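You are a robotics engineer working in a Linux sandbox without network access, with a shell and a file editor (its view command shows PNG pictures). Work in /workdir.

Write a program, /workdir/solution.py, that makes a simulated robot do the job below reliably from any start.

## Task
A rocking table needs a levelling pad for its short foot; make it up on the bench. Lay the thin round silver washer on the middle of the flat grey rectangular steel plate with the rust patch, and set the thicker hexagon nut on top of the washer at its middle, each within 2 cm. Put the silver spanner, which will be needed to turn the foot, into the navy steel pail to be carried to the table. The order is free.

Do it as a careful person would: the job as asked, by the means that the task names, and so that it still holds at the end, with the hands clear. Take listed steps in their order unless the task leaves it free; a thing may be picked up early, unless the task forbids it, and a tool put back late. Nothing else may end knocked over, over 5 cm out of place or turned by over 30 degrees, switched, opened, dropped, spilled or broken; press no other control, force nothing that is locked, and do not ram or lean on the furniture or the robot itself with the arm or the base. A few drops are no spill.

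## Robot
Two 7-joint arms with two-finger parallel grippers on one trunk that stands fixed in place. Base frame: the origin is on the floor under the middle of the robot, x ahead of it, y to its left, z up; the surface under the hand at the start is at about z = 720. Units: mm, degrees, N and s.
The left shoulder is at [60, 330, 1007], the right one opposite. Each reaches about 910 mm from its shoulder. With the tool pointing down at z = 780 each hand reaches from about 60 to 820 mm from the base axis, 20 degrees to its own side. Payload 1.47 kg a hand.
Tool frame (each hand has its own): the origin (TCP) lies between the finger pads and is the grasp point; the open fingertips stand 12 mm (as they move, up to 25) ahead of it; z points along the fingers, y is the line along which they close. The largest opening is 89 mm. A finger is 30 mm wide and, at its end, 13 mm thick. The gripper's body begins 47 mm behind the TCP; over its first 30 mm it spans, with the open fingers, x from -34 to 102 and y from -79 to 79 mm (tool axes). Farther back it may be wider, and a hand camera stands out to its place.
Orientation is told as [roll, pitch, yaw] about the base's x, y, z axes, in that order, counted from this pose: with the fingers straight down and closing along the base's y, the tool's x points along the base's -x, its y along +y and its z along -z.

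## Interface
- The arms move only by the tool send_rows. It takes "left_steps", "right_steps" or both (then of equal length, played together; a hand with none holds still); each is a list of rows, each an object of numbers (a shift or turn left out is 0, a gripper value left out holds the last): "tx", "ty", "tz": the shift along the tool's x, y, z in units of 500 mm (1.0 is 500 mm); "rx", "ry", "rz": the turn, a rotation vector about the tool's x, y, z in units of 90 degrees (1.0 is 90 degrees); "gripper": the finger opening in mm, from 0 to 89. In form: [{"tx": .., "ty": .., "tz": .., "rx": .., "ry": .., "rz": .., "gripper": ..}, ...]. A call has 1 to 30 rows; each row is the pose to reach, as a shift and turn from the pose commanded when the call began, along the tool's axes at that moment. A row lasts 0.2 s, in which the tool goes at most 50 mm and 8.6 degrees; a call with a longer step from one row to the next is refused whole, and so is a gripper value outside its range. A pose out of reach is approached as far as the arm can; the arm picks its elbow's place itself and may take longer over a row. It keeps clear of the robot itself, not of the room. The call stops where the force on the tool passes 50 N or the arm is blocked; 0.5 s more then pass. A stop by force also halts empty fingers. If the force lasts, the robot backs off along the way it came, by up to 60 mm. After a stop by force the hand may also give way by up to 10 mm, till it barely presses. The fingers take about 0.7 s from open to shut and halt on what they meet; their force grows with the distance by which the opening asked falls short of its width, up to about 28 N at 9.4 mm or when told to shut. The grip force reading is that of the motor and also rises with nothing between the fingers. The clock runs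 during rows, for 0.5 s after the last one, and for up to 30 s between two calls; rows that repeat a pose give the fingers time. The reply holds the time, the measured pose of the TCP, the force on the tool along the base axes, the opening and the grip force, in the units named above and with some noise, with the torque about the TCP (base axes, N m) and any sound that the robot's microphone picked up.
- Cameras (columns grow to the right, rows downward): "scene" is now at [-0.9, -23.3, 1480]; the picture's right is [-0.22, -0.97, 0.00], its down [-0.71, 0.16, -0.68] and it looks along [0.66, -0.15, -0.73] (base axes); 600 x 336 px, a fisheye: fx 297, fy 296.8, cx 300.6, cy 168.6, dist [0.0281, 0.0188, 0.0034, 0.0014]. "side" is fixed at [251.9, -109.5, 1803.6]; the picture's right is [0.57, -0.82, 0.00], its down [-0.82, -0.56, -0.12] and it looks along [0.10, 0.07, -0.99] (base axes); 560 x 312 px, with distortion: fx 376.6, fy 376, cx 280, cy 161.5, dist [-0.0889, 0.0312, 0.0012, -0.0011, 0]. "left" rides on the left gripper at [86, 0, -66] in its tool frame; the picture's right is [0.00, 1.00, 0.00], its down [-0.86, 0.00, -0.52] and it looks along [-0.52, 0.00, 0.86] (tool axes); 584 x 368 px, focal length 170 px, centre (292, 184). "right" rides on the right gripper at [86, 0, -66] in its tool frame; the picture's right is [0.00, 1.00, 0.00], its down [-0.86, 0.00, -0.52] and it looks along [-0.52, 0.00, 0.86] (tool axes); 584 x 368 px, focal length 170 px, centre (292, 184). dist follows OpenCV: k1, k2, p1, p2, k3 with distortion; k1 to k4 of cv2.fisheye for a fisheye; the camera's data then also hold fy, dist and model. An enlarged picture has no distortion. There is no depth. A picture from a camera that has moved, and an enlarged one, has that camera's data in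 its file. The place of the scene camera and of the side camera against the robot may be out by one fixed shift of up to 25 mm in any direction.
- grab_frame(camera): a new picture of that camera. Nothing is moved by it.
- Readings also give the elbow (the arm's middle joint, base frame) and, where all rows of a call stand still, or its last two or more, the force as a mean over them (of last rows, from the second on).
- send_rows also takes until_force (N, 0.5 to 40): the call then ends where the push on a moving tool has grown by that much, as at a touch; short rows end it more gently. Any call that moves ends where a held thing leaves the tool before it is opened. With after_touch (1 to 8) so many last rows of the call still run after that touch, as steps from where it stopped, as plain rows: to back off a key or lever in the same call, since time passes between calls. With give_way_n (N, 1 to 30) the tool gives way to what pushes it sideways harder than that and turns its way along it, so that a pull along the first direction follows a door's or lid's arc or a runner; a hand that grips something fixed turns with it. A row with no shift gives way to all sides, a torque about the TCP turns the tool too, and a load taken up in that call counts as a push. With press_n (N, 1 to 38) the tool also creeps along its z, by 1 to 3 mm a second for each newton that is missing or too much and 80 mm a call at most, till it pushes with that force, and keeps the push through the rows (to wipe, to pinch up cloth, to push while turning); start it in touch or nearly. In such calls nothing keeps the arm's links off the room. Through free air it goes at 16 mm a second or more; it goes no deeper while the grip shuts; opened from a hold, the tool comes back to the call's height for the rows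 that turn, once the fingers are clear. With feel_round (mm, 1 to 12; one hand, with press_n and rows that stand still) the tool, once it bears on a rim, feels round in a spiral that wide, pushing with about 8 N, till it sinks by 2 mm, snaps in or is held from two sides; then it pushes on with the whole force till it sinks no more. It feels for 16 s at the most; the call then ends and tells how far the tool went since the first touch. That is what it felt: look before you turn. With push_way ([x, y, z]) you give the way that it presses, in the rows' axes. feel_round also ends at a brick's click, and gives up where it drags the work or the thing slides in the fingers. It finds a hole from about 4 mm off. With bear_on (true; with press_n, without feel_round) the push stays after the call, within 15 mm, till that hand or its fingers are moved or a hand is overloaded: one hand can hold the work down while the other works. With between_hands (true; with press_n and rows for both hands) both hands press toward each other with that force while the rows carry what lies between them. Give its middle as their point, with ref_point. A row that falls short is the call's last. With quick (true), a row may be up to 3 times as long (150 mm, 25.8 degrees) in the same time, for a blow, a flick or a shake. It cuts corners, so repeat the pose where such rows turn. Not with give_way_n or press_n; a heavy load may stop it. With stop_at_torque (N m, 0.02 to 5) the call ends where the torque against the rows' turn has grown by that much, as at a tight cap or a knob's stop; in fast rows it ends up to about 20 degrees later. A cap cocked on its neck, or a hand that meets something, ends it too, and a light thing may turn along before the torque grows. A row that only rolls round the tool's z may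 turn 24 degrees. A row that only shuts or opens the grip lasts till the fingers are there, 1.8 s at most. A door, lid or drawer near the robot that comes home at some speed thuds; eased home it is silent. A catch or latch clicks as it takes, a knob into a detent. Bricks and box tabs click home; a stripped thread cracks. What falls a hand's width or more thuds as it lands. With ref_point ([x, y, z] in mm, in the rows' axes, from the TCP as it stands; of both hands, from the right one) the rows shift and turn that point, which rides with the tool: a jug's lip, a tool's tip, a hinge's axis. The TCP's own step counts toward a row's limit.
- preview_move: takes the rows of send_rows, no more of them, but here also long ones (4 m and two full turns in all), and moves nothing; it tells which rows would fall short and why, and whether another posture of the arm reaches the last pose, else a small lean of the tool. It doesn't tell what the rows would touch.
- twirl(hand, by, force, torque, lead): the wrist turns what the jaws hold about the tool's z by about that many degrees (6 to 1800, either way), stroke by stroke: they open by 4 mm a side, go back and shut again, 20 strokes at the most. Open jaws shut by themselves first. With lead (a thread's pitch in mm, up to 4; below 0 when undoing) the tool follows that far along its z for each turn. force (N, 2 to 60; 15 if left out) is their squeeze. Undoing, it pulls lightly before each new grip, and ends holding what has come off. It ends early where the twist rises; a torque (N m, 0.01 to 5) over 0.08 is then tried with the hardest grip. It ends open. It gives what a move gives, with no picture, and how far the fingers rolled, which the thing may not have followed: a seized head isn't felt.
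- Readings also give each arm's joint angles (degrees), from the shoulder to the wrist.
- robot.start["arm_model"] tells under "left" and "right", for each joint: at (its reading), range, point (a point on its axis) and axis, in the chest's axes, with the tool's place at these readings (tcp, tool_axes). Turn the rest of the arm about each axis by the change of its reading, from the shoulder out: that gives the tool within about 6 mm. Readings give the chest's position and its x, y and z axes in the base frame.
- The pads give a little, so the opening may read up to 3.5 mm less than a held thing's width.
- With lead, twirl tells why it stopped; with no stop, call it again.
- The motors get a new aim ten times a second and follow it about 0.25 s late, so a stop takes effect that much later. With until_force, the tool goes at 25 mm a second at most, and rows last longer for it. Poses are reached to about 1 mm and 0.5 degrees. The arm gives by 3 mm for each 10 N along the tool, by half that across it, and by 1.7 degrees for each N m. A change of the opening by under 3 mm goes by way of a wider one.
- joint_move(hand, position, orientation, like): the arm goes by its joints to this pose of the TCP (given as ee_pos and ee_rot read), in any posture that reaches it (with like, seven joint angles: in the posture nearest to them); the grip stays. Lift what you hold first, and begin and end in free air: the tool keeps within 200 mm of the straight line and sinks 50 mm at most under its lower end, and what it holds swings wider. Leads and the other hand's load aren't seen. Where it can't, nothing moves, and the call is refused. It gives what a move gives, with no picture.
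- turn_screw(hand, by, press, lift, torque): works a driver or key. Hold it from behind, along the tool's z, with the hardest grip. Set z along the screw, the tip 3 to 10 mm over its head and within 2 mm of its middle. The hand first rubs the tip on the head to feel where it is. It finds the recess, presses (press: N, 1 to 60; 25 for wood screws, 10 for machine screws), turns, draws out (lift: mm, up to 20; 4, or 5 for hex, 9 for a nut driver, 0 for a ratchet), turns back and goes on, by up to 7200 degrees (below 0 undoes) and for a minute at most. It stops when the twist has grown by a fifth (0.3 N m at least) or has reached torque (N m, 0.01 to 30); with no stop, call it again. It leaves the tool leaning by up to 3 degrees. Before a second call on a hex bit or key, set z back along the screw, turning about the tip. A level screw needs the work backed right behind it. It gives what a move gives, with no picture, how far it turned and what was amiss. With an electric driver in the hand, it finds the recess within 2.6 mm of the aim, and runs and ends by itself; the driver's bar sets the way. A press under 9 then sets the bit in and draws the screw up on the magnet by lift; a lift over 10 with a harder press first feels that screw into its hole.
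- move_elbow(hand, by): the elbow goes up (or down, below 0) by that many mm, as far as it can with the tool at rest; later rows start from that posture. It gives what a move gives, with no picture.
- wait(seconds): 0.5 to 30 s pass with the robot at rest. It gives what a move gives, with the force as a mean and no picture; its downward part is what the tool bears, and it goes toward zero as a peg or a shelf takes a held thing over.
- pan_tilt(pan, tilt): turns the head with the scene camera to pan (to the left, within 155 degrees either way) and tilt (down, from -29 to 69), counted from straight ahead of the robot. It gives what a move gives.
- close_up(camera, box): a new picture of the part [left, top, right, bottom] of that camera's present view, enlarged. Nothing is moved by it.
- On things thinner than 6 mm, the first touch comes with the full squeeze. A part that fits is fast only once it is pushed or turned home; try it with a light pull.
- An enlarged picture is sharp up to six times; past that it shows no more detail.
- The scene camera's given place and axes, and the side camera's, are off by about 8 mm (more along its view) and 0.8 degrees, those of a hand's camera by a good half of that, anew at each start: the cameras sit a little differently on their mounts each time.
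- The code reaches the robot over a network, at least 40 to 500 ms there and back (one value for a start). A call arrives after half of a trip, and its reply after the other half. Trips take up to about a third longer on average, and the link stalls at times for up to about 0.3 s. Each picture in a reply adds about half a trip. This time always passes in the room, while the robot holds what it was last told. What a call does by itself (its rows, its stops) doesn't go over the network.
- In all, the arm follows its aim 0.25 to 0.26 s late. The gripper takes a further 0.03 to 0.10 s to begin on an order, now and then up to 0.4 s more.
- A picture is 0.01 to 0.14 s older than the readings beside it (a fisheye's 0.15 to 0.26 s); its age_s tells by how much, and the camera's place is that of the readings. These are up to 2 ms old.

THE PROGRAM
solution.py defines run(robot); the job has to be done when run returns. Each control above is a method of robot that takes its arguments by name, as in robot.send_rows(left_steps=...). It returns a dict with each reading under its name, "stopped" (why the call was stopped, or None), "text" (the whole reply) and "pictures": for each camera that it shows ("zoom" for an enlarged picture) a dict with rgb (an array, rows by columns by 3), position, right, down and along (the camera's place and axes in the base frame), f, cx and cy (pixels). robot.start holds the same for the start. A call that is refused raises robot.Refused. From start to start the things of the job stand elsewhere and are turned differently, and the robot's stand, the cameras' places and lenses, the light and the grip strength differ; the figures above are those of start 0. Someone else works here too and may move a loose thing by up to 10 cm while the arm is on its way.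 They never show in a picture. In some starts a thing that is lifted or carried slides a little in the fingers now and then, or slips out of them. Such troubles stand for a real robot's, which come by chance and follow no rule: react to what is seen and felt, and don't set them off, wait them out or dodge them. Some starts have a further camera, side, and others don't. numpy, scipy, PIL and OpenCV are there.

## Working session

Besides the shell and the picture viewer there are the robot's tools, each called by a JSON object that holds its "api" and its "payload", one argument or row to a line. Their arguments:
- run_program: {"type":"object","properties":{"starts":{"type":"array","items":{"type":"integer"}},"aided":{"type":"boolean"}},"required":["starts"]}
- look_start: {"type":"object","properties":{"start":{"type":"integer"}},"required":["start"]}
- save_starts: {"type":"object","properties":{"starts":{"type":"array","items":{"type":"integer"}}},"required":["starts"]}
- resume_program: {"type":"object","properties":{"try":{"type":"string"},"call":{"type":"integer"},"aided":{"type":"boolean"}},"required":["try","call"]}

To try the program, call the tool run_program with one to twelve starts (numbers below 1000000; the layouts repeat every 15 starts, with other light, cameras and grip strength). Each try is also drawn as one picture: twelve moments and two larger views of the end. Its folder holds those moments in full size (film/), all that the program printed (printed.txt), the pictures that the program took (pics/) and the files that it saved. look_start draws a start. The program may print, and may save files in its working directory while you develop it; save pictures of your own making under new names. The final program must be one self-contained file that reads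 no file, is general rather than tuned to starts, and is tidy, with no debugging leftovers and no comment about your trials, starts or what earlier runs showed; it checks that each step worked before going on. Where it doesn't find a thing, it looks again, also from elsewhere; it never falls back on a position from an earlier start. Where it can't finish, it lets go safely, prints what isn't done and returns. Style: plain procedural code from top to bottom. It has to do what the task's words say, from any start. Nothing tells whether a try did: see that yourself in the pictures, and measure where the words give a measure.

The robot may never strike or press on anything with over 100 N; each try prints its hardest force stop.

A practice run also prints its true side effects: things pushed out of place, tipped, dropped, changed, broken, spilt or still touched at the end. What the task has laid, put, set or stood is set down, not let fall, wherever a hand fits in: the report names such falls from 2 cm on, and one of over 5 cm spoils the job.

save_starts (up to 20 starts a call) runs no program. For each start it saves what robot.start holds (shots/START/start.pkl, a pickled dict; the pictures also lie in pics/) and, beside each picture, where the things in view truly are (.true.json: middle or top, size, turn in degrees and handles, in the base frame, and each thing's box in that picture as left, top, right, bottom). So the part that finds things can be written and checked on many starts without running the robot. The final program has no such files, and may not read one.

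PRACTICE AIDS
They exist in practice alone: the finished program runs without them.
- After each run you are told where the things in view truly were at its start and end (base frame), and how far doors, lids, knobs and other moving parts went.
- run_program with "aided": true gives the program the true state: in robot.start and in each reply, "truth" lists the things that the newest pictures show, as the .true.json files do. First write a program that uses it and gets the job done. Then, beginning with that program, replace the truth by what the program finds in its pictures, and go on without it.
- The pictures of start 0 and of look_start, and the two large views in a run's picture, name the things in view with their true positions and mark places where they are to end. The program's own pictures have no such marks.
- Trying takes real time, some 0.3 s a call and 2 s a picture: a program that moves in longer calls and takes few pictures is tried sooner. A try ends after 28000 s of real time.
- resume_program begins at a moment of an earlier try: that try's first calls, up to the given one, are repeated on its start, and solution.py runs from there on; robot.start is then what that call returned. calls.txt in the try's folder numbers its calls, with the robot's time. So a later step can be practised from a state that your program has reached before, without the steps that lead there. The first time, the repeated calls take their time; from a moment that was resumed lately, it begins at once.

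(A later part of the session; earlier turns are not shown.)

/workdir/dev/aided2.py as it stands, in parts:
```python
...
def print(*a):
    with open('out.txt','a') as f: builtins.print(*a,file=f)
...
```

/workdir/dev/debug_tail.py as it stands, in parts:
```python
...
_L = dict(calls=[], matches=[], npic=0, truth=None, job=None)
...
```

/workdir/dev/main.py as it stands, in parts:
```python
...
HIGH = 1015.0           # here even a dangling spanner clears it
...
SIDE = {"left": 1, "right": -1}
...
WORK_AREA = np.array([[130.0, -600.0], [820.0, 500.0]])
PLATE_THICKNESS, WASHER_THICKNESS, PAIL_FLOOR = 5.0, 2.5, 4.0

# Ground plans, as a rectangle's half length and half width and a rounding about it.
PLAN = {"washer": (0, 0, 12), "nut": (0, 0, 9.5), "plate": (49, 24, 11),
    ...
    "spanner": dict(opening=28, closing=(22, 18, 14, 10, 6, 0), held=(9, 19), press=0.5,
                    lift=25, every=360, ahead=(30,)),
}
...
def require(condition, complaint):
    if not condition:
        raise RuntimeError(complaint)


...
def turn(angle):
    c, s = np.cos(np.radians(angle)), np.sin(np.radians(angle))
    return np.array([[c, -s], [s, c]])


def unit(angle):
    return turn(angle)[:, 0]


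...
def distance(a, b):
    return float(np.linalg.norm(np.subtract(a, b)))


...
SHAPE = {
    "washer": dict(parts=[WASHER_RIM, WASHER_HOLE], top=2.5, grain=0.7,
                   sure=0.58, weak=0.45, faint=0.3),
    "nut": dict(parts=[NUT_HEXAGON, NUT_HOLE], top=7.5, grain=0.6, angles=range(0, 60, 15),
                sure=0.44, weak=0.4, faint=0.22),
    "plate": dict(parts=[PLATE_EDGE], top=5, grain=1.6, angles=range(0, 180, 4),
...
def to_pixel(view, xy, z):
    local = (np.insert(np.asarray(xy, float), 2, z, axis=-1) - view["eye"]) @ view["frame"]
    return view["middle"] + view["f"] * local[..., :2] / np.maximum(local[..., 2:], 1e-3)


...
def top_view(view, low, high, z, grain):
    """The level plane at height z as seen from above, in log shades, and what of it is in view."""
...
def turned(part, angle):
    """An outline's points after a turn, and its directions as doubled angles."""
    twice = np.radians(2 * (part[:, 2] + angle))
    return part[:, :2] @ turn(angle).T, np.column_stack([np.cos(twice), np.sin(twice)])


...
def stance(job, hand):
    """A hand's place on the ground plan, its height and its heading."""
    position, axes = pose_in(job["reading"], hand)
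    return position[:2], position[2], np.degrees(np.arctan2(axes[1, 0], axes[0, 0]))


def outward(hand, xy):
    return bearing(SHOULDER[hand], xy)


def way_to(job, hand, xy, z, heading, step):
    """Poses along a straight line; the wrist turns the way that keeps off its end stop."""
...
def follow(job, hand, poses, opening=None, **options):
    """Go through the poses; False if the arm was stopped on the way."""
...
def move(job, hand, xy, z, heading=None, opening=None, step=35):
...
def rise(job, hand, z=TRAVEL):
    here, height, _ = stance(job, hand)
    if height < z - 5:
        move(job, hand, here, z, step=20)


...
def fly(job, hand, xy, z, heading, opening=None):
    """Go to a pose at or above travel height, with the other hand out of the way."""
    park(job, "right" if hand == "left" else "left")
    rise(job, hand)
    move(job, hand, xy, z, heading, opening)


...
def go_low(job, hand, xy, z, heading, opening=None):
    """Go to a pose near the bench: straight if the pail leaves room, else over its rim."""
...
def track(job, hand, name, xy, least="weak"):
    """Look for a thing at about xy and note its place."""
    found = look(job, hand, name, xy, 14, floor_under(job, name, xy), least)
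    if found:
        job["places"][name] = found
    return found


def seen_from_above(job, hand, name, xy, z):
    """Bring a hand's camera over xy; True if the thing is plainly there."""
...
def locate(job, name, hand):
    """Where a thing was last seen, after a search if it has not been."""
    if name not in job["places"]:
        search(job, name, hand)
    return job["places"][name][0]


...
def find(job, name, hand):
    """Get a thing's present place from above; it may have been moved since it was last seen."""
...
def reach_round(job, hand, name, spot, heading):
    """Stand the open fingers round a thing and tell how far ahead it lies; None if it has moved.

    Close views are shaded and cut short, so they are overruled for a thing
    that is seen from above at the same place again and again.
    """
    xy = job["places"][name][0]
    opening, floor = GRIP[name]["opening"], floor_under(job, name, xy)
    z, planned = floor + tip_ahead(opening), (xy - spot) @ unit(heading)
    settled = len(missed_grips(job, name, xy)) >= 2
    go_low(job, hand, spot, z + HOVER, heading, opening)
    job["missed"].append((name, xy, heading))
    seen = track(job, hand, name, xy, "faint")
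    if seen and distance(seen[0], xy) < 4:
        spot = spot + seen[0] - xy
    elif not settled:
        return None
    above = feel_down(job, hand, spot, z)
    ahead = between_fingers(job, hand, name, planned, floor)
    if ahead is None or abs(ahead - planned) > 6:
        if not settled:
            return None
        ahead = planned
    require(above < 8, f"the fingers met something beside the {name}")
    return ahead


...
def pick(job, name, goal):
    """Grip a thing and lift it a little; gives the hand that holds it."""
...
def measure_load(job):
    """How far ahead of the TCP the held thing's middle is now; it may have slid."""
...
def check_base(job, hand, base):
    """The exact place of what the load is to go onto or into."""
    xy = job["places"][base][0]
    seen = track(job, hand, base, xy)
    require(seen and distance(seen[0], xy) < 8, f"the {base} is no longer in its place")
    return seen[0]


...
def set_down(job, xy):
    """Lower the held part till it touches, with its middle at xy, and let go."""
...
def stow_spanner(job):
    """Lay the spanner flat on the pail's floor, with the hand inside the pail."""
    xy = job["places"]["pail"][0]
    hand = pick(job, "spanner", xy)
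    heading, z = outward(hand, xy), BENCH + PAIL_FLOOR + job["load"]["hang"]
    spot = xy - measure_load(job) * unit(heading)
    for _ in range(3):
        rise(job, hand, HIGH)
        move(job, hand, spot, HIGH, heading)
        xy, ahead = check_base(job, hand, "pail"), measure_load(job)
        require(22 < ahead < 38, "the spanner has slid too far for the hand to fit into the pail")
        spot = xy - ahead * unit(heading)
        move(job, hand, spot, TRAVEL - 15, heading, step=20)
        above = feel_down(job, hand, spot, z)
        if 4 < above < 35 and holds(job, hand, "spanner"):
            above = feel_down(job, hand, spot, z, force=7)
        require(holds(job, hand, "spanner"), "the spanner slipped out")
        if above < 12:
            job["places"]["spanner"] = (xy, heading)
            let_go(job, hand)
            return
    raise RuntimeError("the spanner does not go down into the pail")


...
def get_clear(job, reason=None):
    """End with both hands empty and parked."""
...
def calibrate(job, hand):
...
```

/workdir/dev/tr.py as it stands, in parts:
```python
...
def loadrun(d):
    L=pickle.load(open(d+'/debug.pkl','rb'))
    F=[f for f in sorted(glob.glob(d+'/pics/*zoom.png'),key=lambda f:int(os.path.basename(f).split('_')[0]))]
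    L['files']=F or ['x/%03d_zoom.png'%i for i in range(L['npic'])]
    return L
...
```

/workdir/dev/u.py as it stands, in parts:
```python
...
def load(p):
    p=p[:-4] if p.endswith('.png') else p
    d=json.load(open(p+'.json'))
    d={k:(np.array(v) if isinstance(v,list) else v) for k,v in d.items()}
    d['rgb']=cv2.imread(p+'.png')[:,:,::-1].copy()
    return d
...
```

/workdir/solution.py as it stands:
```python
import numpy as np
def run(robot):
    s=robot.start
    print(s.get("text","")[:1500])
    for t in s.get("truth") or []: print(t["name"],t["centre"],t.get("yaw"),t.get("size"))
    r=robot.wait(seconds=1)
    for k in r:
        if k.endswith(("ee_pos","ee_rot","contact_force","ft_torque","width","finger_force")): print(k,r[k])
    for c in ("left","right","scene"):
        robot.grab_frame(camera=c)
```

```bash
cd /workdir; python3 - <<'E'
p='/workdir/dev/main.py';s=open(p).read()
old='''    seen = track(job, hand, name, xy, "faint")
    if seen and distance(seen[0], xy) < 4:
        spot = spot + seen[0] - xy
    elif not settled:
        return None
'''
new='''    seen = track(job, hand, name, xy, "faint")
    along, aside = (seen[0] - xy) @ turn(heading) if seen else (np.inf, np.inf)
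    if abs(along) < 7 and abs(aside) < 4:
        spot = spot + aside * unit(heading + 90)
    elif not settled:
        return None
'''
assert old in s; s=s.replace(old,new)
open(p,'w').write(s)
E
cat > dev/scen_fit.py <<'E'


def _truth(job, hand, name):
    T = job["robot"].grab_frame(camera="scene")["truth"]
    return {t["name"]: t for t in T}.get(name)
def run(robot):
    job = dict(robot=robot, reading=robot.start, places={}, load=None, missed=[], mounts={hand: np.zeros(6) for hand in SIDE})
    calibrate(job, "right")
    hand = "right"
    locate(job, "pail", hand); locate(job, "spanner", hand)
    def sweep(offsets, base):
        out = []
        for off, side in offsets:
            xy = find(job, "pail", hand) if not job["load"] else None
            if job["load"]:
                xy = job["places"]["pail"][0]; heading = outward(hand, xy)
                rise(job, hand, HIGH); move(job, hand, xy - 30 * unit(heading), HIGH, heading)
                xy = check_base(job, hand, "pail"); base = measure_load(job)
            heading = outward(hand, xy)
            spot = xy - (base + off) * unit(heading) + side * unit(heading + 90)
            move(job, hand, spot, 920, heading, None if job["load"] else 13, step=20)
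            follow(job, hand, way_to(job, hand, spot, 757, None, 8), until_force=3)
            here, z, _ = stance(job, hand)
            real = (xy - here) @ turn(heading)
            out.append(f"{real[0]:.1f}/{-real[1]:.1f}" + (f"(sp{base - real[0]:+.1f})" if job["load"] else "") + f":{z:.0f}")
            rise(job, hand, HIGH)
        print(" ".join(out))
    sweep([(o, 0) for o in (-9, -7, -5, -3, 2, 3, 4, 5, 6)] + [(0, s) for s in (-6, -4, 4, 6)], 30)
    pick(job, "spanner", job["places"]["pail"][0])
    sweep([(o, 0) for o in (-5, -4, -3, -2, 2, 3, 4)], 30)
    get_clear(job)
E
cat dev/main.py dev/scen_fit.py dev/debug_tail.py > solution.py
```

```text
(no output)
```

{"api": "run_program", "payload": {
  "starts": [311,0,2,4,7,14],
  "aided": true
}}

```text
start 311: the program ran to its end; ended at 434 s after 183 calls; force stops 0; side effects: none; picture: runs/039_start311/film.png
truly, at the start (base frame, mm): washer middle [264.0, 133.0, 721.0], turned 104.0 degrees; steel hanger plate middle [418.0, 63.0, 722.0], turned -36.0 degrees; nut middle [225.0, 6.0, 724.0], turned 102.0 degrees; spanner middle [276.0, -291.0, 724.0], turned 93.0 degrees; navy steel pail middle [473.0, -181.0, 795.0], turned 83.0 degrees
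truly, at the end (base frame, mm): washer middle [264.0, 133.0, 721.0], turned 104.0 degrees; steel hanger plate middle [418.0, 63.0, 722.0], turned -36.0 degrees; nut middle [225.0, 6.0, 724.0], turned 102.0 degrees; spanner middle [282.0, -240.0, 724.0], turned 106.0 degrees; navy steel pail middle [468.0, -183.0, 795.0], turned 84.0 degrees; chrome heat shield middle [625.0, 235.0, 728.0], turned -76.0 degrees
21.4/-1.2:754 21.8/0.7:756 26.4/0.5:757 26.2/1.0:756 31.9/-0.3:757 32.5/-0.0:758 34.3/2.0:771 35.6/1.9:788 36.6/1.4:788 28.4/-6.5:757 28.7/-2.6:758 30.6/3.9:757 30.4/7.0:757
24.7/0.4(sp+4.4):756 25.4/0.1(sp+3.8):758 26.6/2.4(sp+2.4):757 27.1/2.2(sp+2.1):756 31.5/1.1(sp-2.4):755 33.9/0.8(sp-4.6):758 35.6/-1.1(sp-6.5):757

start 0: the program ran to its end; ended at 340 s after 145 calls; force stops 0; side effects: none; picture: runs/039_start0/film.png
truly, at the start (base frame, mm): washer middle [351.0, 204.0, 721.0], turned 10.0 degrees; steel hanger plate middle [388.0, 15.0, 722.0], turned -35.0 degrees; nut middle [278.0, 15.0, 724.0], turned 176.0 degrees; spanner middle [302.0, -127.0, 724.0], turned 8.0 degrees; navy steel pail middle [620.0, -181.0, 795.0], turned -7.0 degrees
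truly, at the end (base frame, mm): washer middle [351.0, 204.0, 721.0], turned 10.0 degrees; steel hanger plate middle [388.0, 15.0, 722.0], turned -35.0 degrees; nut middle [278.0, 15.0, 724.0], turned 176.0 degrees; spanner middle [302.0, -125.0, 724.0], turned 9.0 degrees; navy steel pail middle [616.0, -182.0, 795.0], turned -8.0 degrees
20.6/-0.6:757 24.4/-0.9:756 25.0/-0.7:756 27.0/-0.2:756 32.0/0.4:756 32.7/0.1:756 33.3/-0.0:756 34.4/-0.6:788 36.5/0.0:788 30.2/-5.4:758 30.6/-2.7:757 30.8/4.1:757 29.7/5.6:756
26.0/0.3(sp+4.9):758 35.8/-0.6(sp+4.1):788 36.0/-0.5(sp+3.7):891 38.2/0.5(sp+1.9):903 41.6/0.9(sp-1.4):901 43.8/-0.7(sp-4.1):900 34.8/0.3(sp-4.0):788

start 2: the program ran to its end; ended at 416 s after 163 calls; force stops 0; side effects: none; picture: runs/039_start2/film.png
truly, at the start (base frame, mm): washer middle [401.0, 227.0, 721.0], turned 73.0 degrees; steel hanger plate middle [479.0, 123.0, 722.0], turned 176.0 degrees; nut middle [368.0, 63.0, 724.0], turned 15.0 degrees; spanner middle [328.0, -261.0, 724.0], turned -11.0 degrees; navy steel pail middle [433.0, -81.0, 795.0], turned -165.0 degrees; chrome heat shield middle [625.0, 235.0, 728.0], turned -76.0 degrees
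truly, at the end (base frame, mm): washer middle [401.0, 227.0, 721.0], turned 73.0 degrees; steel hanger plate middle [479.0, 123.0, 722.0], turned 176.0 degrees; nut middle [368.0, 63.0, 724.0], turned 15.0 degrees; spanner middle [330.0, -259.0, 724.0], turned -10.0 degrees; navy steel pail middle [429.0, -84.0, 795.0], turned -165.0 degrees; chrome heat shield middle [625.0, 235.0, 728.0], turned -76.0 degrees
20.5/2.2:756 23.3/0.4:757 22.1/-0.6:755 26.9/-0.6:757 32.9/-0.2:757 33.1/-0.9:783 32.5/-1.7:757 34.9/2.0:788 36.9/0.0:788 29.2/-7.1:757 29.9/-4.6:758 30.0/3.3:755 30.6/8.5:756
24.8/0.6(sp+4.5):892 24.7/0.7(sp+4.8):890 26.6/0.7(sp+3.2):757 26.2/-2.2(sp+3.7):758 33.1/0.1(sp-3.4):757 34.2/0.4(sp-4.3):770 35.4/1.7(sp-5.5):897

start 4: the program ran to its end; ended at 399 s after 149 calls; force stops 0; side effects: none; picture: runs/039_start4/film.png
truly, at the start (base frame, mm): washer middle [435.0, 169.0, 721.0], turned 175.0 degrees; steel hanger plate middle [539.0, 84.0, 722.0], turned 21.0 degrees; nut middle [336.0, 71.0, 724.0], turned 77.0 degrees; spanner middle [384.0, -310.0, 724.0], turned -99.0 degrees; navy steel pail middle [545.0, -163.0, 795.0], turned 80.0 degrees
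truly, at the end (base frame, mm): washer middle [435.0, 169.0, 721.0], turned 175.0 degrees; steel hanger plate middle [539.0, 84.0, 722.0], turned 21.0 degrees; nut middle [336.0, 71.0, 724.0], turned 77.0 degrees; spanner middle [385.0, -310.0, 724.0], turned -97.0 degrees; navy steel pail middle [511.0, -105.0, 795.0], turned 81.0 degrees
20.2/1.4:849 24.3/0.5:759 25.0/0.3:757 27.8/-0.3:758 31.0/-1.5:758 32.5/-0.0:757 32.4/-1.1:757 35.1/0.3:788 36.7/-0.7:788 30.9/-5.5:756 29.9/-5.0:758 30.5/3.8:757 27.6/5.8:759
23.9/-0.5(sp+4.7):892 24.1/-0.7(sp+4.5):758 24.1/1.7(sp+4.3):757 26.8/-1.2(sp+1.6):756 31.1/0.8(sp-2.3):755 32.1/0.4(sp-3.2):756 32.9/-0.5(sp-4.5):897

start 7: the program ran to its end; ended at 385 s after 149 calls; force stops 0; side effects: none; picture: runs/039_start7/film.png
truly, at the start (base frame, mm): washer middle [334.0, 109.0, 721.0], turned 126.0 degrees; steel hanger plate middle [389.0, -17.0, 722.0], turned -97.0 degrees; nut middle [233.0, 56.0, 724.0], turned 122.0 degrees; spanner middle [298.0, -208.0, 724.0], turned 57.0 degrees; navy steel pail middle [616.0, -76.0, 795.0], turned 87.0 degrees; exhaust paint lid middle [625.0, 105.0, 722.0], turned -90.0 degrees; chrome heat shield middle [625.0, 235.0, 728.0], turned -76.0 degrees
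truly, at the end (base frame, mm): washer middle [334.0, 109.0, 721.0], turned 126.0 degrees; steel hanger plate middle [389.0, -17.0, 722.0], turned -97.0 degrees; nut middle [233.0, 56.0, 724.0], turned 122.0 degrees; spanner middle [299.0, -207.0, 724.0], turned 57.0 degrees; navy steel pail middle [581.0, -133.0, 795.0], turned 88.0 degrees; chrome heat shield middle [625.0, 235.0, 728.0], turned -76.0 degrees
22.4/1.5:854 22.6/1.1:757 26.1/0.9:756 26.4/1.1:758 30.1/1.4:758 33.7/-0.4:788 34.5/0.4:788 34.2/-0.8:788 35.9/-0.3:788 30.1/-6.3:754 28.9/-3.8:757 31.8/5.3:758 29.7/5.5:756
24.2/-1.1(sp+4.8):758 25.1/1.9(sp+4.4):757 25.7/1.0(sp+3.8):757 27.9/0.5(sp+1.6):758 33.0/-1.4(sp-2.2):787 32.7/0.5(sp-1.8):789 36.0/0.4(sp-5.1):788

start 14: the program ran to its end; ended at 355 s after 149 calls; force stops 0; side effects: none; picture: runs/039_start14/film.png
truly, at the start (base frame, mm): washer middle [324.0, 125.0, 721.0], turned -83.0 degrees; steel hanger plate middle [468.0, 63.0, 722.0], turned 85.0 degrees; nut middle [271.0, 47.0, 724.0], turned -64.0 degrees; spanner middle [291.0, -168.0, 724.0], turned 137.0 degrees; navy steel pail middle [521.0, -148.0, 795.0], turned -43.0 degrees
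truly, at the end (base frame, mm): washer middle [324.0, 125.0, 721.0], turned -83.0 degrees; steel hanger plate middle [468.0, 63.0, 722.0], turned 85.0 degrees; nut middle [271.0, 47.0, 724.0], turned -64.0 degrees; spanner middle [290.0, -168.0, 724.0], turned 137.0 degrees; navy steel pail middle [485.0, -111.0, 795.0], turned -43.0 degrees; chrome heat shield middle [625.0, 235.0, 728.0], turned -76.0 degrees
20.6/-2.5:856 23.6/-0.3:756 25.1/0.3:758 25.3/-1.6:758 32.0/-0.8:758 32.6/0.7:756 34.7/0.3:788 34.8/1.4:788 36.0/0.5:788 29.7/-3.3:757 30.2/-4.2:756 30.2/3.6:756 28.1/5.3:759
21.9/-0.5(sp+6.0):756 25.4/0.6(sp+3.0):759 24.9/-0.1(sp+3.0):755 27.3/-0.1(sp+1.0):756 32.2/1.1(sp-4.0):755 32.5/-0.3(sp-4.3):757 33.4/0.0(sp-5.0):894
```

```bash
cd /workdir; python3 dev/tr.py runs/039_start0 195 340 | grep -E "held|stopped" | cut -c1-190
```

```text
91 239.7 r [ 272 -131  745] [   0    0 -172] w 28.6 f 0.2 F [ 0 -1  0] feel_down<reach_round<approach stopped in row 7 (right hand): the force on the tool changed by as muc
92 239.7 pic 117 look<between_fingers<reach_round  [held spanner 0.79 @[ 303.1 -126.6] 8 true [ 302. -127.  724.] 8]
98 252.1 pic 124 look<between_fingers<measure_load  [held spanner 0.80 @[ 620.2 -179. ] 16 true [ 620. -179.  995.] 16]
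100 262.4 r [ 594 -187  758] [   0    0 -165] w 13.3 f 28.1 F [0 0 0] run<run stopped in row 21 (right hand): the force on the tool changed by as mu
104 267.4 pic 131 look<between_fingers<measure_load  [held spanner 0.53 @[ 629.9 -178.6] 15 true [ 620. -180.  997.] 16]
106 276.4 r [ 585 -191  788] [   0    0 -165] w 13.3 f 27.7 F [1 0 1] run<run stopped in row 18 (right hand): the force on the tool changed by as mu
110 280.4 pic 137 look<between_fingers<measure_load  [held spanner 0.52 @[ 628.7 -179.2] 15 true [ 619. -181.  997.] 16]
112 285.2 r [ 584 -190  891] [   0    0 -165] w 13.3 f 28.1 F [ 0  1 -1] run<run stopped in row 5 (right hand): the force on the tool changed by as muc
116 288.2 pic 144 look<between_fingers<measure_load  [held spanner 0.52 @[ 628.3 -178.7] 15 true [ 618. -180.  997.] 16]
118 292.5 r [ 580 -190  903] [   0    0 -165] w 13.3 f 28.4 F [ 0 -1  0] run<run stopped in row 4 (right hand): the force on the tool changed by as muc
122 295.3 pic 150 look<between_fingers<measure_load  [held spanner 0.55 @[ 626.8 -178.6] 15 true [ 617. -180.  996.] 16]
124 299.8 r [ 576 -191  901] [   0    0 -165] w 13.3 f 28.2 F [-1  0 -2] run<run stopped in row 4 (right hand): the force on the tool changed by as muc
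128 302.5 pic 157 look<between_fingers<measure_load  [held spanner 0.54 @[ 626.7 -178.6] 15 true [ 617. -180.  996.] 16]
130 307.0 r [ 575 -193  900] [   0    0 -165] w 13.3 f 27.5 F [ 0  0 -1] run<run stopped in row 4 (right hand): the force on the tool changed by as muc
134 309.8 pic 163 look<between_fingers<measure_load  [held spanner 0.66 @[ 618.1 -181. ] 17 true [ 617. -180.  996.] 16]
136 318.8 r [ 583 -190  788] [   0    0 -165] w 13.3 f 27.7 F [-2  0  2] run<run stopped in row 18 (right hand): the force on the tool changed by as mu
141 331.7 r [ 272 -131  749] [   0    0 -172] w 13.3 f 28.0 F [-1  0  0] feel_down<put_back<back_off stopped in row 5 (right hand): the force on the tool changed by as muc
```

```bash
cd /workdir; cat > /tmp/ov.py <<'E'
import sys,numpy as np,cv2
sys.path.insert(0,'/workdir/dev')
import main as M
from tr import loadrun
from PIL import Image
def overlay(L,m,res=None):
    f=L['files'][m['npic']-1];rgb=np.array(Image.open(f).convert('RGB'));v=dict(m['view'],rgb=rgb)
    sc,xy,a=res or m['result'];im=rgb.copy()
    for part in M.SHAPE[m['name']]['parts']:
        for p in M.to_pixel(v,xy+M.turned(part,a)[0],m['z']): cv2.circle(im,tuple(int(x) for x in p),1,(255,0,0),-1)
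    cv2.putText(im,f"{f[-12:-9]} {sc:.2f}",(5,20),0,0.6,(255,255,0),1)
    return im
if __name__=='__main__':
    L=loadrun(sys.argv[1]);want=sys.argv[2:]
    ims=[overlay(L,m) for m in L['matches'] if L['files'][m['npic']-1][-12:-9] in want]
    Image.fromarray(np.hstack(ims)).save('/tmp/ov.png')
E
python3 /tmp/ov.py runs/039_start0 124 131 163
```

```text
(no output)
```

View /tmp/ov.png

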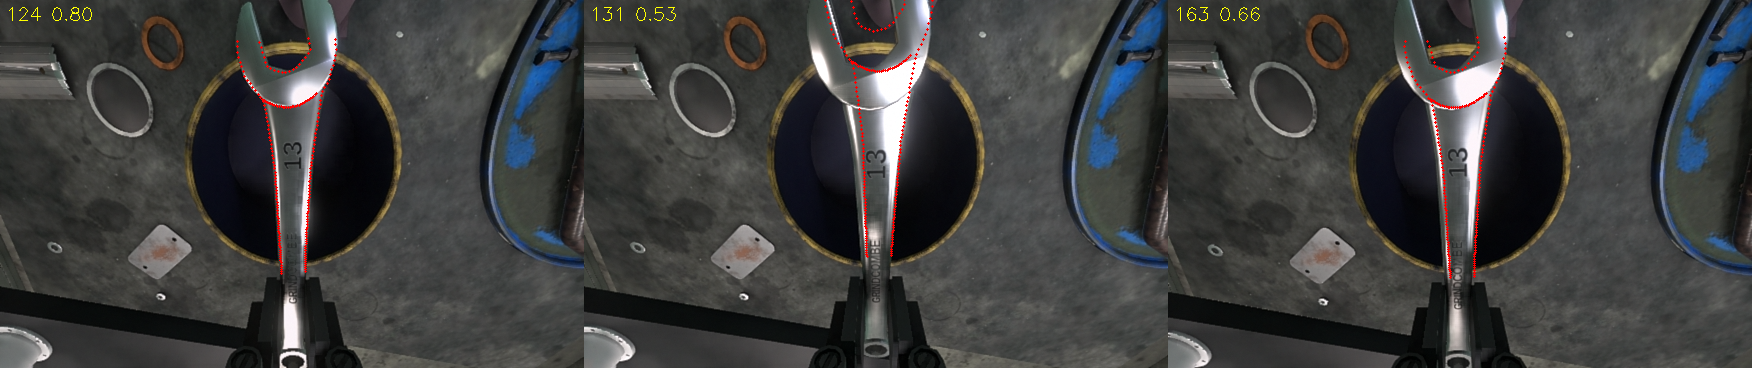

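```bash
cd /workdir; python3 - <<'E'
p='/workdir/dev/main.py';s=open(p).read()
def rep(old,new):
    global s
    assert s.count(old)==1,old; s=s.replace(old,new)
rep('''PLATE_THICKNESS, WASHER_THICKNESS, PAIL_FLOOR = 5.0, 2.5, 4.0
''','''PLATE_THICKNESS, WASHER_THICKNESS, PAIL_FLOOR = 5.0, 2.5, 4.0
HAND_MIDDLE = 28.0      # hand and camera fit best into a pail whose middle is this far ahead of the TCP
''')
rep("lift=25, every=360, ahead=(30,)),","lift=25, every=360, ahead=(HAND_MIDDLE,)),")
rep('''    """Lay the spanner flat on the pail's floor, with the hand inside the pail."""''',
    '''    """Lay the spanner flat on the pail's floor; hand and spanner share what play there is."""''')
rep('''        require(22 < ahead < 38, "the spanner has slid too far for the hand to fit into the pail")
        spot = xy - ahead * unit(heading)
''','''        require(abs(ahead - HAND_MIDDLE) < 7.5, "the spanner has slid too far to fit into the pail")
        spot = xy - (ahead + HAND_MIDDLE) / 2 * unit(heading)
''')
open(p,'w').write(s)
E
python3 - <<'E'
import sys,json,numpy as np,cv2
sys.path.insert(0,'/workdir/dev')
import main as M
from tr import loadrun
from PIL import Image
L=loadrun('/workdir/runs/036_start303')
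for m in L['matches']:
    if m['name']=='washer' and 'seen_from_above' in m['stack']:
        f=L['files'][m['npic']-1];v=dict(m['view'],rgb=np.array(Image.open(f).convert('RGB')))
        sh,seen=M.top_view(v,np.array([350,330.]),np.array([390,400.]),720,0.5)
        g=sh.mean(axis=(1,2));d=np.diff(g);k=np.argsort(-abs(d[80:]))[:3]+80;print(f,330+k*0.5,m['result'][1])
E
cat > dev/scen_edge.py <<'E'


def run(robot):
    job = dict(robot=robot, reading=robot.start, places={}, load=None, missed=[], mounts={hand: np.zeros(6) for hand in SIDE})
    calibrate(job, "left")
    locate(job, "plate", "left"); locate(job, "washer", "left")
    for d in (34, 30, 27, 24, 21, 18, 15, 27):
        xy = np.array([370.0, 378.0 - d])
        for _ in range(4):
            try:
                n = len(_L["calls"])
                hand = pick(job, "washer", xy)
                for c in _L["calls"][n:]:
                    if c.get("stopped") and "changed by" not in c["stopped"]: print("  ", c["time"], c["stack"][:4], c["stopped"][:80], c["left_contact_force"])
                c = [c for c in _L["calls"][n:] if c["stack"][:2] == ["send", "pick"]][-1]
                print("picked at", job["places"]["washer"][0].round(), "heading", round(stance(job, hand)[2]), c["left_ee_pos"], c["left_contact_force"], c["left_ft_torque"], c["left_width"])
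                spot = xy - measure_load(job) * unit(90)
                go_low(job, hand, spot, stance(job, hand)[1], 90)
                set_down(job, xy)
                job["missed"].clear()
                break
            except RuntimeError as e:
                c = _L["calls"][-1]
                print("  failed at", job["places"]["washer"][0].round(), e, c.get("time"), c.get("stopped"), c.get("left_ee_pos"), c.get("left_contact_force"), c.get("left_ft_torque"), c.get("left_width"))
                get_clear(job)
    get_clear(job)
E
cat dev/main.py dev/scen_edge.py dev/debug_tail.py > solution.py
```

```text
/workdir/runs/036_start303/pics/142_zoom.png [378.5 380.  379.5] [369.834 352.133]
/workdir/runs/036_start303/pics/145_zoom.png [379.5 378.5 378. ] [369.967 351.867]
```

{"api": "run_program", "payload": {
  "starts": [303,3,18,33],
  "aided": true
}}

```text
start 303: the program ran to its end; ended at 275 s after 159 calls; force stops 0; side effects: none; picture: runs/040_start303/film.png
truly, at the start (base frame, mm): washer middle [370.0, 352.0, 721.0], turned -54.0 degrees; steel hanger plate middle [437.0, 166.0, 722.0], turned -70.0 degrees; nut middle [322.0, 180.0, 724.0], turned -14.0 degrees; spanner middle [268.0, -28.0, 724.0], turned 137.0 degrees; navy steel pail middle [467.0, -165.0, 795.0], turned 2.0 degrees; chrome heat shield middle [625.0, 285.0, 728.0], turned -76.0 degrees
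truly, at the end (base frame, mm): washer middle [370.0, 350.0, 721.0], turned -71.0 degrees; steel hanger plate middle [437.0, 166.0, 722.0], turned -70.0 degrees; nut middle [322.0, 180.0, 724.0], turned -14.0 degrees; spanner middle [268.0, -28.0, 724.0], turned 137.0 degrees; navy steel pail middle [467.0, -165.0, 795.0], turned 2.0 degrees; chrome heat shield middle [625.0, 285.0, 728.0], turned -76.0 degrees
picked at [370. 352.] heading 0 [371.6, 351.1, 745.2] [-2.7, 0.9, 13.4] [-0.03, 0.05, 0.04] 23.9
picked at [371. 342.] heading 0 [371.1, 341.3, 745.2] [-0.1, 0.3, 3.2] [-0.02, 0.01, 0.02] 23.5
picked at [370. 348.] heading 0 [370.2, 347.4, 745.2] [-1.5, 0.4, 6.4] [0.0, 0.09, 0.01] 23.7
picked at [371. 350.] heading 0 [371.3, 349.1, 745.4] [2.1, -0.3, 3.2] [-0.04, 0.05, 0.0] 23.7
picked at [370. 354.] heading 0 [370.4, 353.2, 745.1] [-0.4, 0.2, 6.2] [-0.02, 0.06, 0.02] 23.7
picked at [371. 356.] heading 0 [371.6, 355.7, 745.3] [0.9, -0.6, 4.7] [0.01, 0.03, 0.01] 23.4
picked at [370. 359.] heading 10 [370.4, 359.8, 745.4] [-2.0, -0.2, 5.8] [0.02, 0.04, 0.02] 24.0
picked at [370. 363.] heading 10 [370.0, 363.2, 745.3] [-2.1, 1.9, 4.8] [-0.01, 0.03, 0.02] 23.6

start 3: the program ran to its end; ended at 283 s after 159 calls; force stops 0; side effects: none; picture: runs/040_start3/film.png
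truly, at the start (base frame, mm): washer middle [370.0, 352.0, 721.0], turned -54.0 degrees; steel hanger plate middle [437.0, 166.0, 722.0], turned -70.0 degrees; nut middle [322.0, 180.0, 724.0], turned -14.0 degrees; spanner middle [268.0, -28.0, 724.0], turned 137.0 degrees; navy steel pail middle [467.0, -165.0, 795.0], turned 2.0 degrees; chrome heat shield middle [625.0, 285.0, 728.0], turned -76.0 degrees
truly, at the end (base frame, mm): washer middle [370.0, 351.0, 721.0], turned -81.0 degrees; steel hanger plate middle [437.0, 166.0, 722.0], turned -70.0 degrees; nut middle [322.0, 180.0, 724.0], turned -14.0 degrees; spanner middle [268.0, -28.0, 724.0], turned 137.0 degrees; navy steel pail middle [467.0, -165.0, 795.0], turned 2.0 degrees; chrome heat shield middle [625.0, 285.0, 728.0], turned -76.0 degrees
picked at [370. 351.] heading 0 [372.2, 351.1, 745.1] [-5.0, -1.1, 16.5] [-0.05, 0.1, -0.02] 23.4
picked at [369. 343.] heading 0 [370.0, 343.2, 745.2] [-0.3, -0.4, 8.0] [0.01, 0.06, 0.04] 23.7
picked at [370. 348.] heading 0 [370.5, 347.6, 745.1] [-1.6, -0.3, 3.5] [-0.03, 0.04, -0.02] 23.7
picked at [369. 351.] heading 0 [369.3, 351.7, 745.2] [0.5, -0.5, 6.1] [0.01, 0.03, 0.02] 23.4
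picked at [370. 354.] heading 0 [371.2, 354.2, 745.1] [-1.4, 0.6, 5.4] [0.02, 0.02, 0.02] 23.5
picked at [370. 357.] heading 10 [370.6, 357.4, 745.1] [-0.1, 0.3, 5.5] [0.01, 0.01, 0.02] 23.9
picked at [370. 360.] heading 10 [371.1, 359.1, 745.2] [-1.3, 0.5, 5.5] [0.0, 0.07, 0.02] 23.6
picked at [371. 363.] heading 10 [369.7, 361.7, 745.3] [0.5, -2.0, 5.0] [-0.03, 0.04, 0.03] 23.5

start 18: the program ran to its end; ended at 365 s after 237 calls; force stops 0; side effects: none; picture: runs/040_start18/film.png
truly, at the start (base frame, mm): washer middle [370.0, 352.0, 721.0], turned -54.0 degrees; steel hanger plate middle [437.0, 166.0, 722.0], turned -70.0 degrees; nut middle [322.0, 180.0, 724.0], turned -14.0 degrees; spanner middle [268.0, -28.0, 724.0], turned 137.0 degrees; navy steel pail middle [467.0, -165.0, 795.0], turned 2.0 degrees
truly, at the end (base frame, mm): washer middle [370.0, 351.0, 721.0], turned 85.0 degrees; steel hanger plate middle [437.0, 166.0, 722.0], turned -70.0 degrees; nut middle [322.0, 180.0, 724.0], turned -14.0 degrees; spanner middle [268.0, -28.0, 724.0], turned 137.0 degrees; navy steel pail middle [467.0, -165.0, 795.0], turned 2.0 degrees; chrome heat shield middle [625.0, 285.0, 728.0], turned -76.0 degrees
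  failed at [423. 352.] the washer slipped out on lifting 63.0 None [422.6, 351.3, 773.7] [-0.6, -0.6, 0.4] [-0.03, 0.0, 0.01] 18.1
picked at [423. 355.] heading 30 [423.2, 354.6, 745.2] [-0.1, -0.3, 6.6] [0.03, 0.02, 0.0] 23.2
  failed at [423. 355.] the left hand stopped in row 5 (left hand): the held thing left the tool; the commanded pose is now the measured one 85.1 stopped in row 5 (left hand): the held thing left the tool; the commanded pose is now the measured one [403.1, 350.2, 773.6] [0.0, 0.4, 0.7] [0.0, 0.02, -0.01] 18.1
picked at [400. 351.] heading 0 [400.0, 351.4, 745.3] [-1.5, -0.7, 4.1] [-0.01, 0.03, 0.0] 23.9
picked at [371. 343.] heading 0 [371.0, 343.7, 745.1] [0.4, 1.3, 5.4] [0.1, 0.07, -0.02] 23.2
picked at [372. 347.] heading 0 [372.9, 346.3, 745.3] [0.0, 0.0, 3.6] [0.02, 0.01, -0.01] 23.2
  failed at [372. 347.] the left hand stopped in row 12 (left hand): the held thing left the tool; the commanded pose is now the measured one 164.3 stopped in row 12 (left hand): the held thing left the tool; the commanded pose is now the measured one [369.7, 353.8, 773.8] [-0.7, -0.4, -0.7] [0.03, 0.02, -0.02] 20.2
picked at [390. 336.] heading 0 [390.0, 336.3, 745.0] [1.7, 1.9, 4.5] [0.02, 0.02, 0.02] 23.7
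picked at [370. 351.] heading 0 [370.8, 351.1, 745.1] [-0.1, -2.3, 4.7] [-0.09, 0.06, 0.04] 24.1
  failed at [370. 351.] the left hand stopped in row 7 (left hand): the held thing left the tool; the commanded pose is now the measured one 218.1 stopped in row 7 (left hand): the held thing left the tool; the commanded pose is now the measured one [368.9, 353.3, 772.5] [-0.5, -0.9, 0.5] [-0.05, 0.01, -0.02] 17.8
picked at [369. 328.] heading 0 [368.9, 327.8, 745.0] [-2.0, 1.0, 4.1] [0.09, 0.04, 0.02] 23.7
picked at [370. 353.] heading 0 [370.9, 354.7, 745.2] [0.0, 0.1, 5.6] [-0.02, 0.06, 0.0] 23.4
picked at [371. 357.] heading 0 [372.0, 356.7, 745.2] [-1.7, 0.1, 5.4] [0.01, 0.04, 0.01] 23.6
picked at [371. 360.] heading 10 [370.3, 359.1, 745.2] [0.4, -1.7, 5.4] [-0.01, 0.04, 0.02] 24.3
picked at [371. 363.] heading 10 [371.6, 363.8, 745.1] [1.6, 0.2, 3.2] [0.0, -0.02, -0.03] 23.8

start 33: the program ran to its end; ended at 390 s after 280 calls; force stops 0; side effects: none; picture: runs/040_start33/film.png
truly, at the start (base frame, mm): washer middle [370.0, 352.0, 721.0], turned -54.0 degrees; steel hanger plate middle [437.0, 166.0, 722.0], turned -70.0 degrees; nut middle [322.0, 180.0, 724.0], turned -14.0 degrees; spanner middle [268.0, -28.0, 724.0], turned 137.0 degrees; navy steel pail middle [467.0, -165.0, 795.0], turned 2.0 degrees; chrome heat shield middle [625.0, 285.0, 728.0], turned -76.0 degrees
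truly, at the end (base frame, mm): 
one 90.5 stopped in row 4 (left hand): the held thing left the tool; the commanded pose is now the measured one [324.4, 352.5, 773.1] [-0.1, 0.5, 0.9] [0.03, 0.04, 0.0] 19.3
picked at [314. 361.] heading 10 [313.0, 359.7, 745.1] [-1.2, -2.1, 8.2] [0.03, 0.02, -0.05] 23.6
picked at [369. 345.] heading 0 [371.2, 345.4, 745.2] [-1.0, 0.2, 6.7] [-0.02, 0.05, 0.01] 23.0
picked at [370. 349.] heading 0 [369.9, 349.6, 745.2] [-0.4, -0.1, 3.2] [0.04, 0.06, 0.03] 22.9
picked at [370. 351.] heading 0 [369.0, 351.3, 745.3] [0.7, 0.1, 2.6] [0.0, 0.03, 0.02] 22.9
  failed at [370. 351.] the washer slipped out 188.8 stopped in row 5 (left hand): the held thing left the tool; the commanded pose is now the measured one [369.6, 353.1, 749.0] [-0.1, -0.4, -0.2] [-0.03, -0.01, -0.02] 19.4
picked at [370. 354.] heading 0 [369.3, 354.4, 745.2] [-0.8, -0.4, 5.2] [-0.02, 0.07, -0.01] 23.5
picked at [371. 354.] heading 0 [371.8, 352.9, 745.2] [-1.5, 0.2, 6.1] [-0.04, 0.06, -0.02] 23.2
picked at [370. 358.] heading 10 [370.4, 357.7, 745.3] [-1.7, -0.1, 5.4] [-0.02, 0.08, -0.04] 24.1
picked at [369. 361.] heading 10 [369.4, 361.7, 745.2] [1.0, -0.4, 2.2] [-0.03, 0.04, -0.03] 23.9
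picked at [370. 364.] heading 10 [370.1, 363.9, 745.4] [-1.1, -0.4, 4.7] [0.02, 0.09, 0.03] 24.1
  failed at [370. 364.] the left hand stopped in row 2 (left hand): the held thing left the tool; the commanded pose is now the measured one 312.9 stopped in row 2 (left hand): the held thing left the tool; the commanded pose is now the measured one [369.6, 350.4, 753.2] [-0.3, -1.4, -0.2] [0.01, -0.01, 0.01] 18.9
picked at [372. 351.] heading 0 [371.8, 348.9, 745.2] [-1.6, 0.2, 5.9] [-0.03, 0.06, 0.02] 23.2
  failed at [372. 351.] the left hand stopped in row 3 (left hand): the held thing left the tool; the commanded pose is now the measured one 333.5 stopped in row 3 (left hand): the held thing left the tool; the commanded pose is now the measured one [372.9, 349.1, 774.9] [0.4, 0.1, 0.2] [0.04, 0.0, -0.01] 20.4
picked at [372. 350.] heading 0 [373.1, 349.6, 745.2] [-0.8, 1.0, 5.1] [0.01, 0.03, 0.01] 23.6
  failed at [372. 350.] the left hand stopped in row 12 (left hand): the held thing left the tool; the commanded pose is now the measured one 355.0 stopped in row 12 (left hand): the held thing left the tool; the commanded pose is now the measured one [370.5, 352.3, 775.0] [0.3, -0.4, 0.8] [0.0, 0.04, 0.02] 23.0
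picked at [342. 362.] heading 10 [342.0, 361.6, 745.2] [0.0, 0.4, 5.4] [-0.03, 0.09, -0.01] 24.0
```

```bash
cd /workdir; python3 - <<'E'
import sys,glob,pickle,numpy as np
rows=[]
for p in sorted(glob.glob('runs/0[34]*/debug.pkl')):
    L=pickle.load(open(p,'rb'));prev=None
    for c in L['calls']:
        if c['call']!='send_rows': continue
        if c['stack'][:2]==['send','pick'] and prev:
            h='left' if 'left_steps' in c['opts'] else 'right'
            j=np.array(c[h+'_joint angles']);j0=np.array(prev[h+'_joint angles'])
            rows.append((c[h+'_contact_force'][2],abs(j-j0).max(),p[5:-10],c['time'],h,c['opts'][h+'_steps'][1]['gripper'],j0.round(),j.round(),np.round(np.subtract(c[h+'_ee_pos'],prev[h+'_ee_pos']),1)))
        prev=c
print(len(rows));rows.sort(key=lambda r:-r[0])
for r in rows[:14]: print(*[round(x,1) if isinstance(x,float) else x for x in r])
print('by joint change');rows.sort(key=lambda r:-r[1])
for r in rows[:10]: print(*[round(x,1) if isinstance(x,float) else x for x in r])
print(np.percentile([r[1] for r in rows],[50,90,99]))
E
python3 - <<'E'
import pickle,numpy as np
L=pickle.load(open('/workdir/runs/040_start3/debug.pkl','rb'))
for c in L['calls'][:52]:
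    if c['call']=='send_rows' and 'left_steps' in c['opts']: print(c['time'],np.round(c['left_ee_pos']),round(c['left_ee_rot'][2]),np.round(c['left_joint angles']),np.round(c['left_elbow']),c['stack'][2:4])
E
```

```text
257
16.5 0.6 040_start3 51.9 left 20 [ 102.   -8. -112.  160.  -25.   18.   14.] [ 102.   -8. -112.  160.  -25.   19.   14.] [0.5 0.8 0.4]
15.8 0.6 034_start3 101.8 left 20 [ 100.   -9. -110.  160.  -27.   18.   16.] [ 100.   -9. -110.  160.  -27.   19.   16.] [ 1.2 -0.4  0.6]
15.5 0.9 033_start3 101.3 left 20 [  99.   -9. -110.  160.  -27.   19.   15.] [ 100.   -9. -110.  160.  -27.   19.   16.] [1.6 0.  0.7]
15.0 0.3 032_start3 98.9 left 20 [ 100.   -8. -110.  160.  -26.   19.   15.] [ 101.   -9. -110.  160.  -26.   19.   15.] [ 1.3 -1.3  1. ]
14.4 0.5 040_start33 63.7 left 20 [ 64.   6. -63. 161.  18.  17. -15.] [ 64.   6. -62. 160.  18.  18. -15.] [1.1 0.  0.5]
13.4 0.6 040_start303 50.6 left 20 [  94.  -13. -106.  159.  -37.   21.   22.] [  95.  -13. -107.  159.  -37.   21.   22.] [ 1.1 -0.6  0.6]
11.8 0.4 036_start303 275.5 left 20 [  93.  -14. -106.  159.  -40.   22.   25.] [  93.  -14. -106.  159.  -40.   22.   25.] [ 0.3 -1.7  0.3]
9.9 0.5 034_start13 101.5 left 20 [ 48.  -3. -34. 168.  -7.  15.   1.] [ 48.  -4. -34. 168.  -7.  15.   1.] [ 0.5 -0.1  0.5]
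9.7 0.7 040_start33 87.7 left 20 [ 62. -26. -85. 168. -63.  29.  47.] [ 62. -26. -85. 168. -62.  30.  46.] [0.5 0.2 0.5]
8.2 0.5 040_start33 107.0 left 20 [ 64. -37. -90. 166. -72.  39.  52.] [ 64. -37. -90. 166. -72.  39.  51.] [0.4 0.  0.8]
8.0 0.6 040_start3 82.2 left 20 [  88.  -26. -102.  157.  -57.   31.   38.] [  88.  -26. -102.  157.  -57.   30.   38.] [0.3 0.3 0.6]
7.6 0.1 030_start201 81.4 right 0 [  77.    2.  -50.  162.    6.   16. -156.] [  77.    2.  -50.  162.    6.   16. -156.] [ 0.5 -0.1  0. ]
7.2 0.5 036_start311 158.6 left 20 [ 26.  -2.  19. 167.   2.  15.   3.] [ 26.  -2.  19. 166.   2.  15.   2.] [0.8 0.  0.5]
7.0 0.3 032_start5 96.9 left 20 [ 56.  12. -37. 150.  21.  21. -19.] [ 56.  12. -37. 150.  21.  21. -19.] [1.  0.1 0.6]
by joint change
0.1 6.4 033_start3 133.3 left 7 [104.   3. -72. 163.   9.  16.  10.] [106.   1. -76. 163.   3.  17.  14.] [-0.7  0.9  2. ]
-0.1 6.1 034_start3 136.0 left 7 [101.   2. -70. 163.   6.  16.  12.] [102.   0. -72. 164.  -0.  16.  17.] [-0.1  0.   1.4]
0.1 5.9 036_start303 307.8 left 7 [ 128.   -5. -103.  163.  -18.   17.   28.] [123.  -5. -97. 163. -16.  17.  27.] [-0.3 -0.1  1.7]
-0.5 1.6 032_start13 337.5 left 7 [ 44.  -2. -27. 166.  -3.  15. -23.] [ 44.  -2. -27. 166.  -4.  16. -21.] [-0.3 -0.3  1.3]
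0.0 1.6 033_start5 158.5 left 7 [ 85.   6. -41. 158.  12.  18. -18.] [ 86.   5. -42. 158.  10.  18. -17.] [-0.1  0.1  2.2]
4.7 1.4 033_start13 117.0 left 20 [ 48.  -3. -34. 168.  -8.  15.   2.] [ 48.  -3. -34. 167.  -7.  15.   1.] [1.4 0.  0.6]
1.1 1.4 033_start0 304.1 left 7 [ 17.  12.  24. 148. -12.  22. -14.] [ 17.  12.  23. 147. -12.  23. -13.] [ 0.3 -0.2  0.3]
-0.5 1.4 034_start13 373.7 left 7 [ 20.   3.   4. 158.  -0.  18.  54.] [ 20.   3.   4. 158.  -2.  19.  55.] [ 0.  -0.3  0.2]
0.9 1.3 036_start311 184.6 left 7 [ 36.  10.  24. 151. -13.  20.  -5.] [ 36.  10.  25. 151. -12.  21.  -7.] [ 0.1 -0.3  1.3]
-0.2 1.3 033_start9 201.9 left 7 [ 47.  15. -18. 143.  12.  23. -17.] [ 48.  15. -18. 143.  11.  24. -16.] [-0.2  0.4  1.9]
[0.4   0.8   3.492]
8.6 [ 400.  150. 1000.] 0 [  96.  -35.  -56.  128.  -29.   76. -126.] [ 116.  470. 1265.] ['move', 'fly']
12.2 [380. 220. 950.] 80 [ 68. -35. -43. 143. -26.  66. -59.] [  45.  470. 1267.] ['move', 'fly']
15.9 [401.  99. 958.] 170 [ 61. -11. -26. 129.  -6.  61.  29.] [  75.  350. 1302.] ['move', 'fly']
20.9 [ 479.  131. 1054.] 180 [ 56.  -4. -30. 107.  -2.  76.  26.] [  97.  322. 1300.] ['move', 'fly']
29.6 [ 393.  183. 1013.] 156 [ 60. -26. -30. 131. -13.  72.  12.] [  38.  418. 1291.] ['move', 'fly']
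32.1 [ 483.  131. 1052.] -180 [ 58.  -2. -32. 105.  -1.  77.  26.] [ 101.  318. 1302.] ['move', 'fly']
38.5 [ 323.  348. 1015.] -176 [ 41. -53. -31. 144. -24.  85.  28.] [ -77.  487. 1217.] ['move', 'fly']
40.5 [325. 346. 934.] -176 [ 40. -52. -37. 156. -30.  72.  28.] [ -74.  483. 1222.] ['move', 'fly']
43.0 [368. 351. 794.] 180 [ 56. -21. -67. 160. -35.  34.  21.] [  52.  429. 1286.] ['move', 'go_low']
46.0 [370. 353. 755.] 180 [ 81.  -7. -90. 161. -20.  20.  10.] [ 106.  373. 1298.] ['feel_down', 'reach_round']
48.3 [372. 350. 745.] 180 [ 102.   -8. -112.  160.  -25.   18.   14.] [ 119.  379. 1293.] ['feel_down', 'reach_round']
51.9 [372. 351. 745.] 180 [ 102.   -8. -112.  160.  -25.   19.   14.] [ 120.  381. 1295.] ['run', 'run']
53.6 [370. 351. 774.] 180 [ 62. -12. -72. 160. -27.  26.  15.] [  82.  396. 1298.] ['move', 'pick']
57.6 [370. 346. 774.] -90 [ 44.  -8. -50. 161. -15.  24.  98.] [  87.  362. 1305.] ['move', 'go_low']
59.3 [370. 346. 753.] -90 [ 48.   0. -51. 161.  -0.  18.  87.] [ 113.  331. 1302.] ['move', 'set_down']
61.5 [370. 346. 745.] -90 [ 48.   3. -49. 161.   8.  17.  81.] [ 121.  317. 1296.] ['feel_down', 'set_down']
63.1 [370. 346. 745.] -90 [ 48.   3. -49. 161.   9.  17.  81.] [ 124.  318. 1298.] ['set_down', 'run']
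64.8 [370. 346. 770.] -90 [ 45.  -6. -51. 162. -13.  23.  96.] [  91.  358. 1304.] ['move', 'let_go']
67.4 [370. 345. 935.] -90 [ 36. -36. -35. 149. -22.  64. 107.] [ -34.  435. 1266.] ['move', 'rise']
70.7 [324. 343. 935.] -177 [ 50. -58. -44. 154. -37.  78.  35.] [ -58.  528. 1195.] ['move', 'fly']
73.2 [370. 343. 795.] -180 [ 68. -34. -78. 157. -52.  43.  35.] [  51.  491. 1257.] ['move', 'go_low']
76.2 [368. 343. 755.] -180 [ 82. -26. -95. 158. -56.  32.  38.] [  92.  466. 1268.] ['feel_down', 'reach_round']
78.7 [370. 343. 745.] -180 [  88.  -26. -102.  157.  -57.   31.   38.] [ 104.  472. 1264.] ['feel_down', 'reach_round']
82.2 [370. 343. 745.] -180 [  88.  -26. -102.  157.  -57.   30.   38.] [ 104.  466. 1266.] ['run', 'run']
83.9 [369. 343. 774.] -180 [ 74. -28. -86. 158. -52.  36.  35.] [  75.  475. 1266.] ['move', 'pick']
87.6 [370. 350. 774.] -90 [ 62. -13. -72. 160. -28.  27. 106.] [  82.  396. 1298.] ['move', 'go_low']
89.5 [371. 351. 755.] -90 [ 82.  -5. -89. 161. -15.  20.  97.] [ 112.  360. 1297.] ['move', 'set_down']
```

```bash
cd /workdir; cat > dev/scen_fold.py <<'E'


def run(robot):
    job = dict(robot=robot, reading=robot.start, places={}, load=None, missed=[], mounts={hand: np.zeros(6) for hand in SIDE})
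    calibrate(job, "left")
    locate(job, "plate", "left"); locate(job, "washer", "left")
    xy = np.array([370.0, 352.0]); out = []
    for k in range(14):
        try:
            fly(job, "left", (390, 180), 1015, -24, 36)
            fly(job, "left", (480, 130), 1050, 0, 89)
            seen_from_above(job, "left", "washer", job["places"]["washer"][0], HIGH)
            n = len(_L["calls"])
            try:
                pick(job, "washer", xy)
            finally:
                C = [c for c in _L["calls"][n:] if c["call"] == "send_rows"]
                i = [i for i, c in enumerate(C) if c["stack"][:2] == ["send", "pick"]][-1]
                out.append(f"{C[i-1]['left_contact_force'][2]:.0f}>{C[i]['left_contact_force'][2]:.0f}(j1 {C[i-1]['left_joint angles'][0]:.0f}>{C[i]['left_joint angles'][0]:.0f})" + (C[i]["stopped"] or ""))
            set_down(job, xy)
        except RuntimeError as e:
            out.append("[" + str(e)[:40] + "]")
            get_clear(job)
        job["missed"].clear()
    print(" ".join(out))
    get_clear(job)
E
cat dev/main.py dev/scen_fold.py dev/debug_tail.py > solution.py
```

```text
(no output)
```

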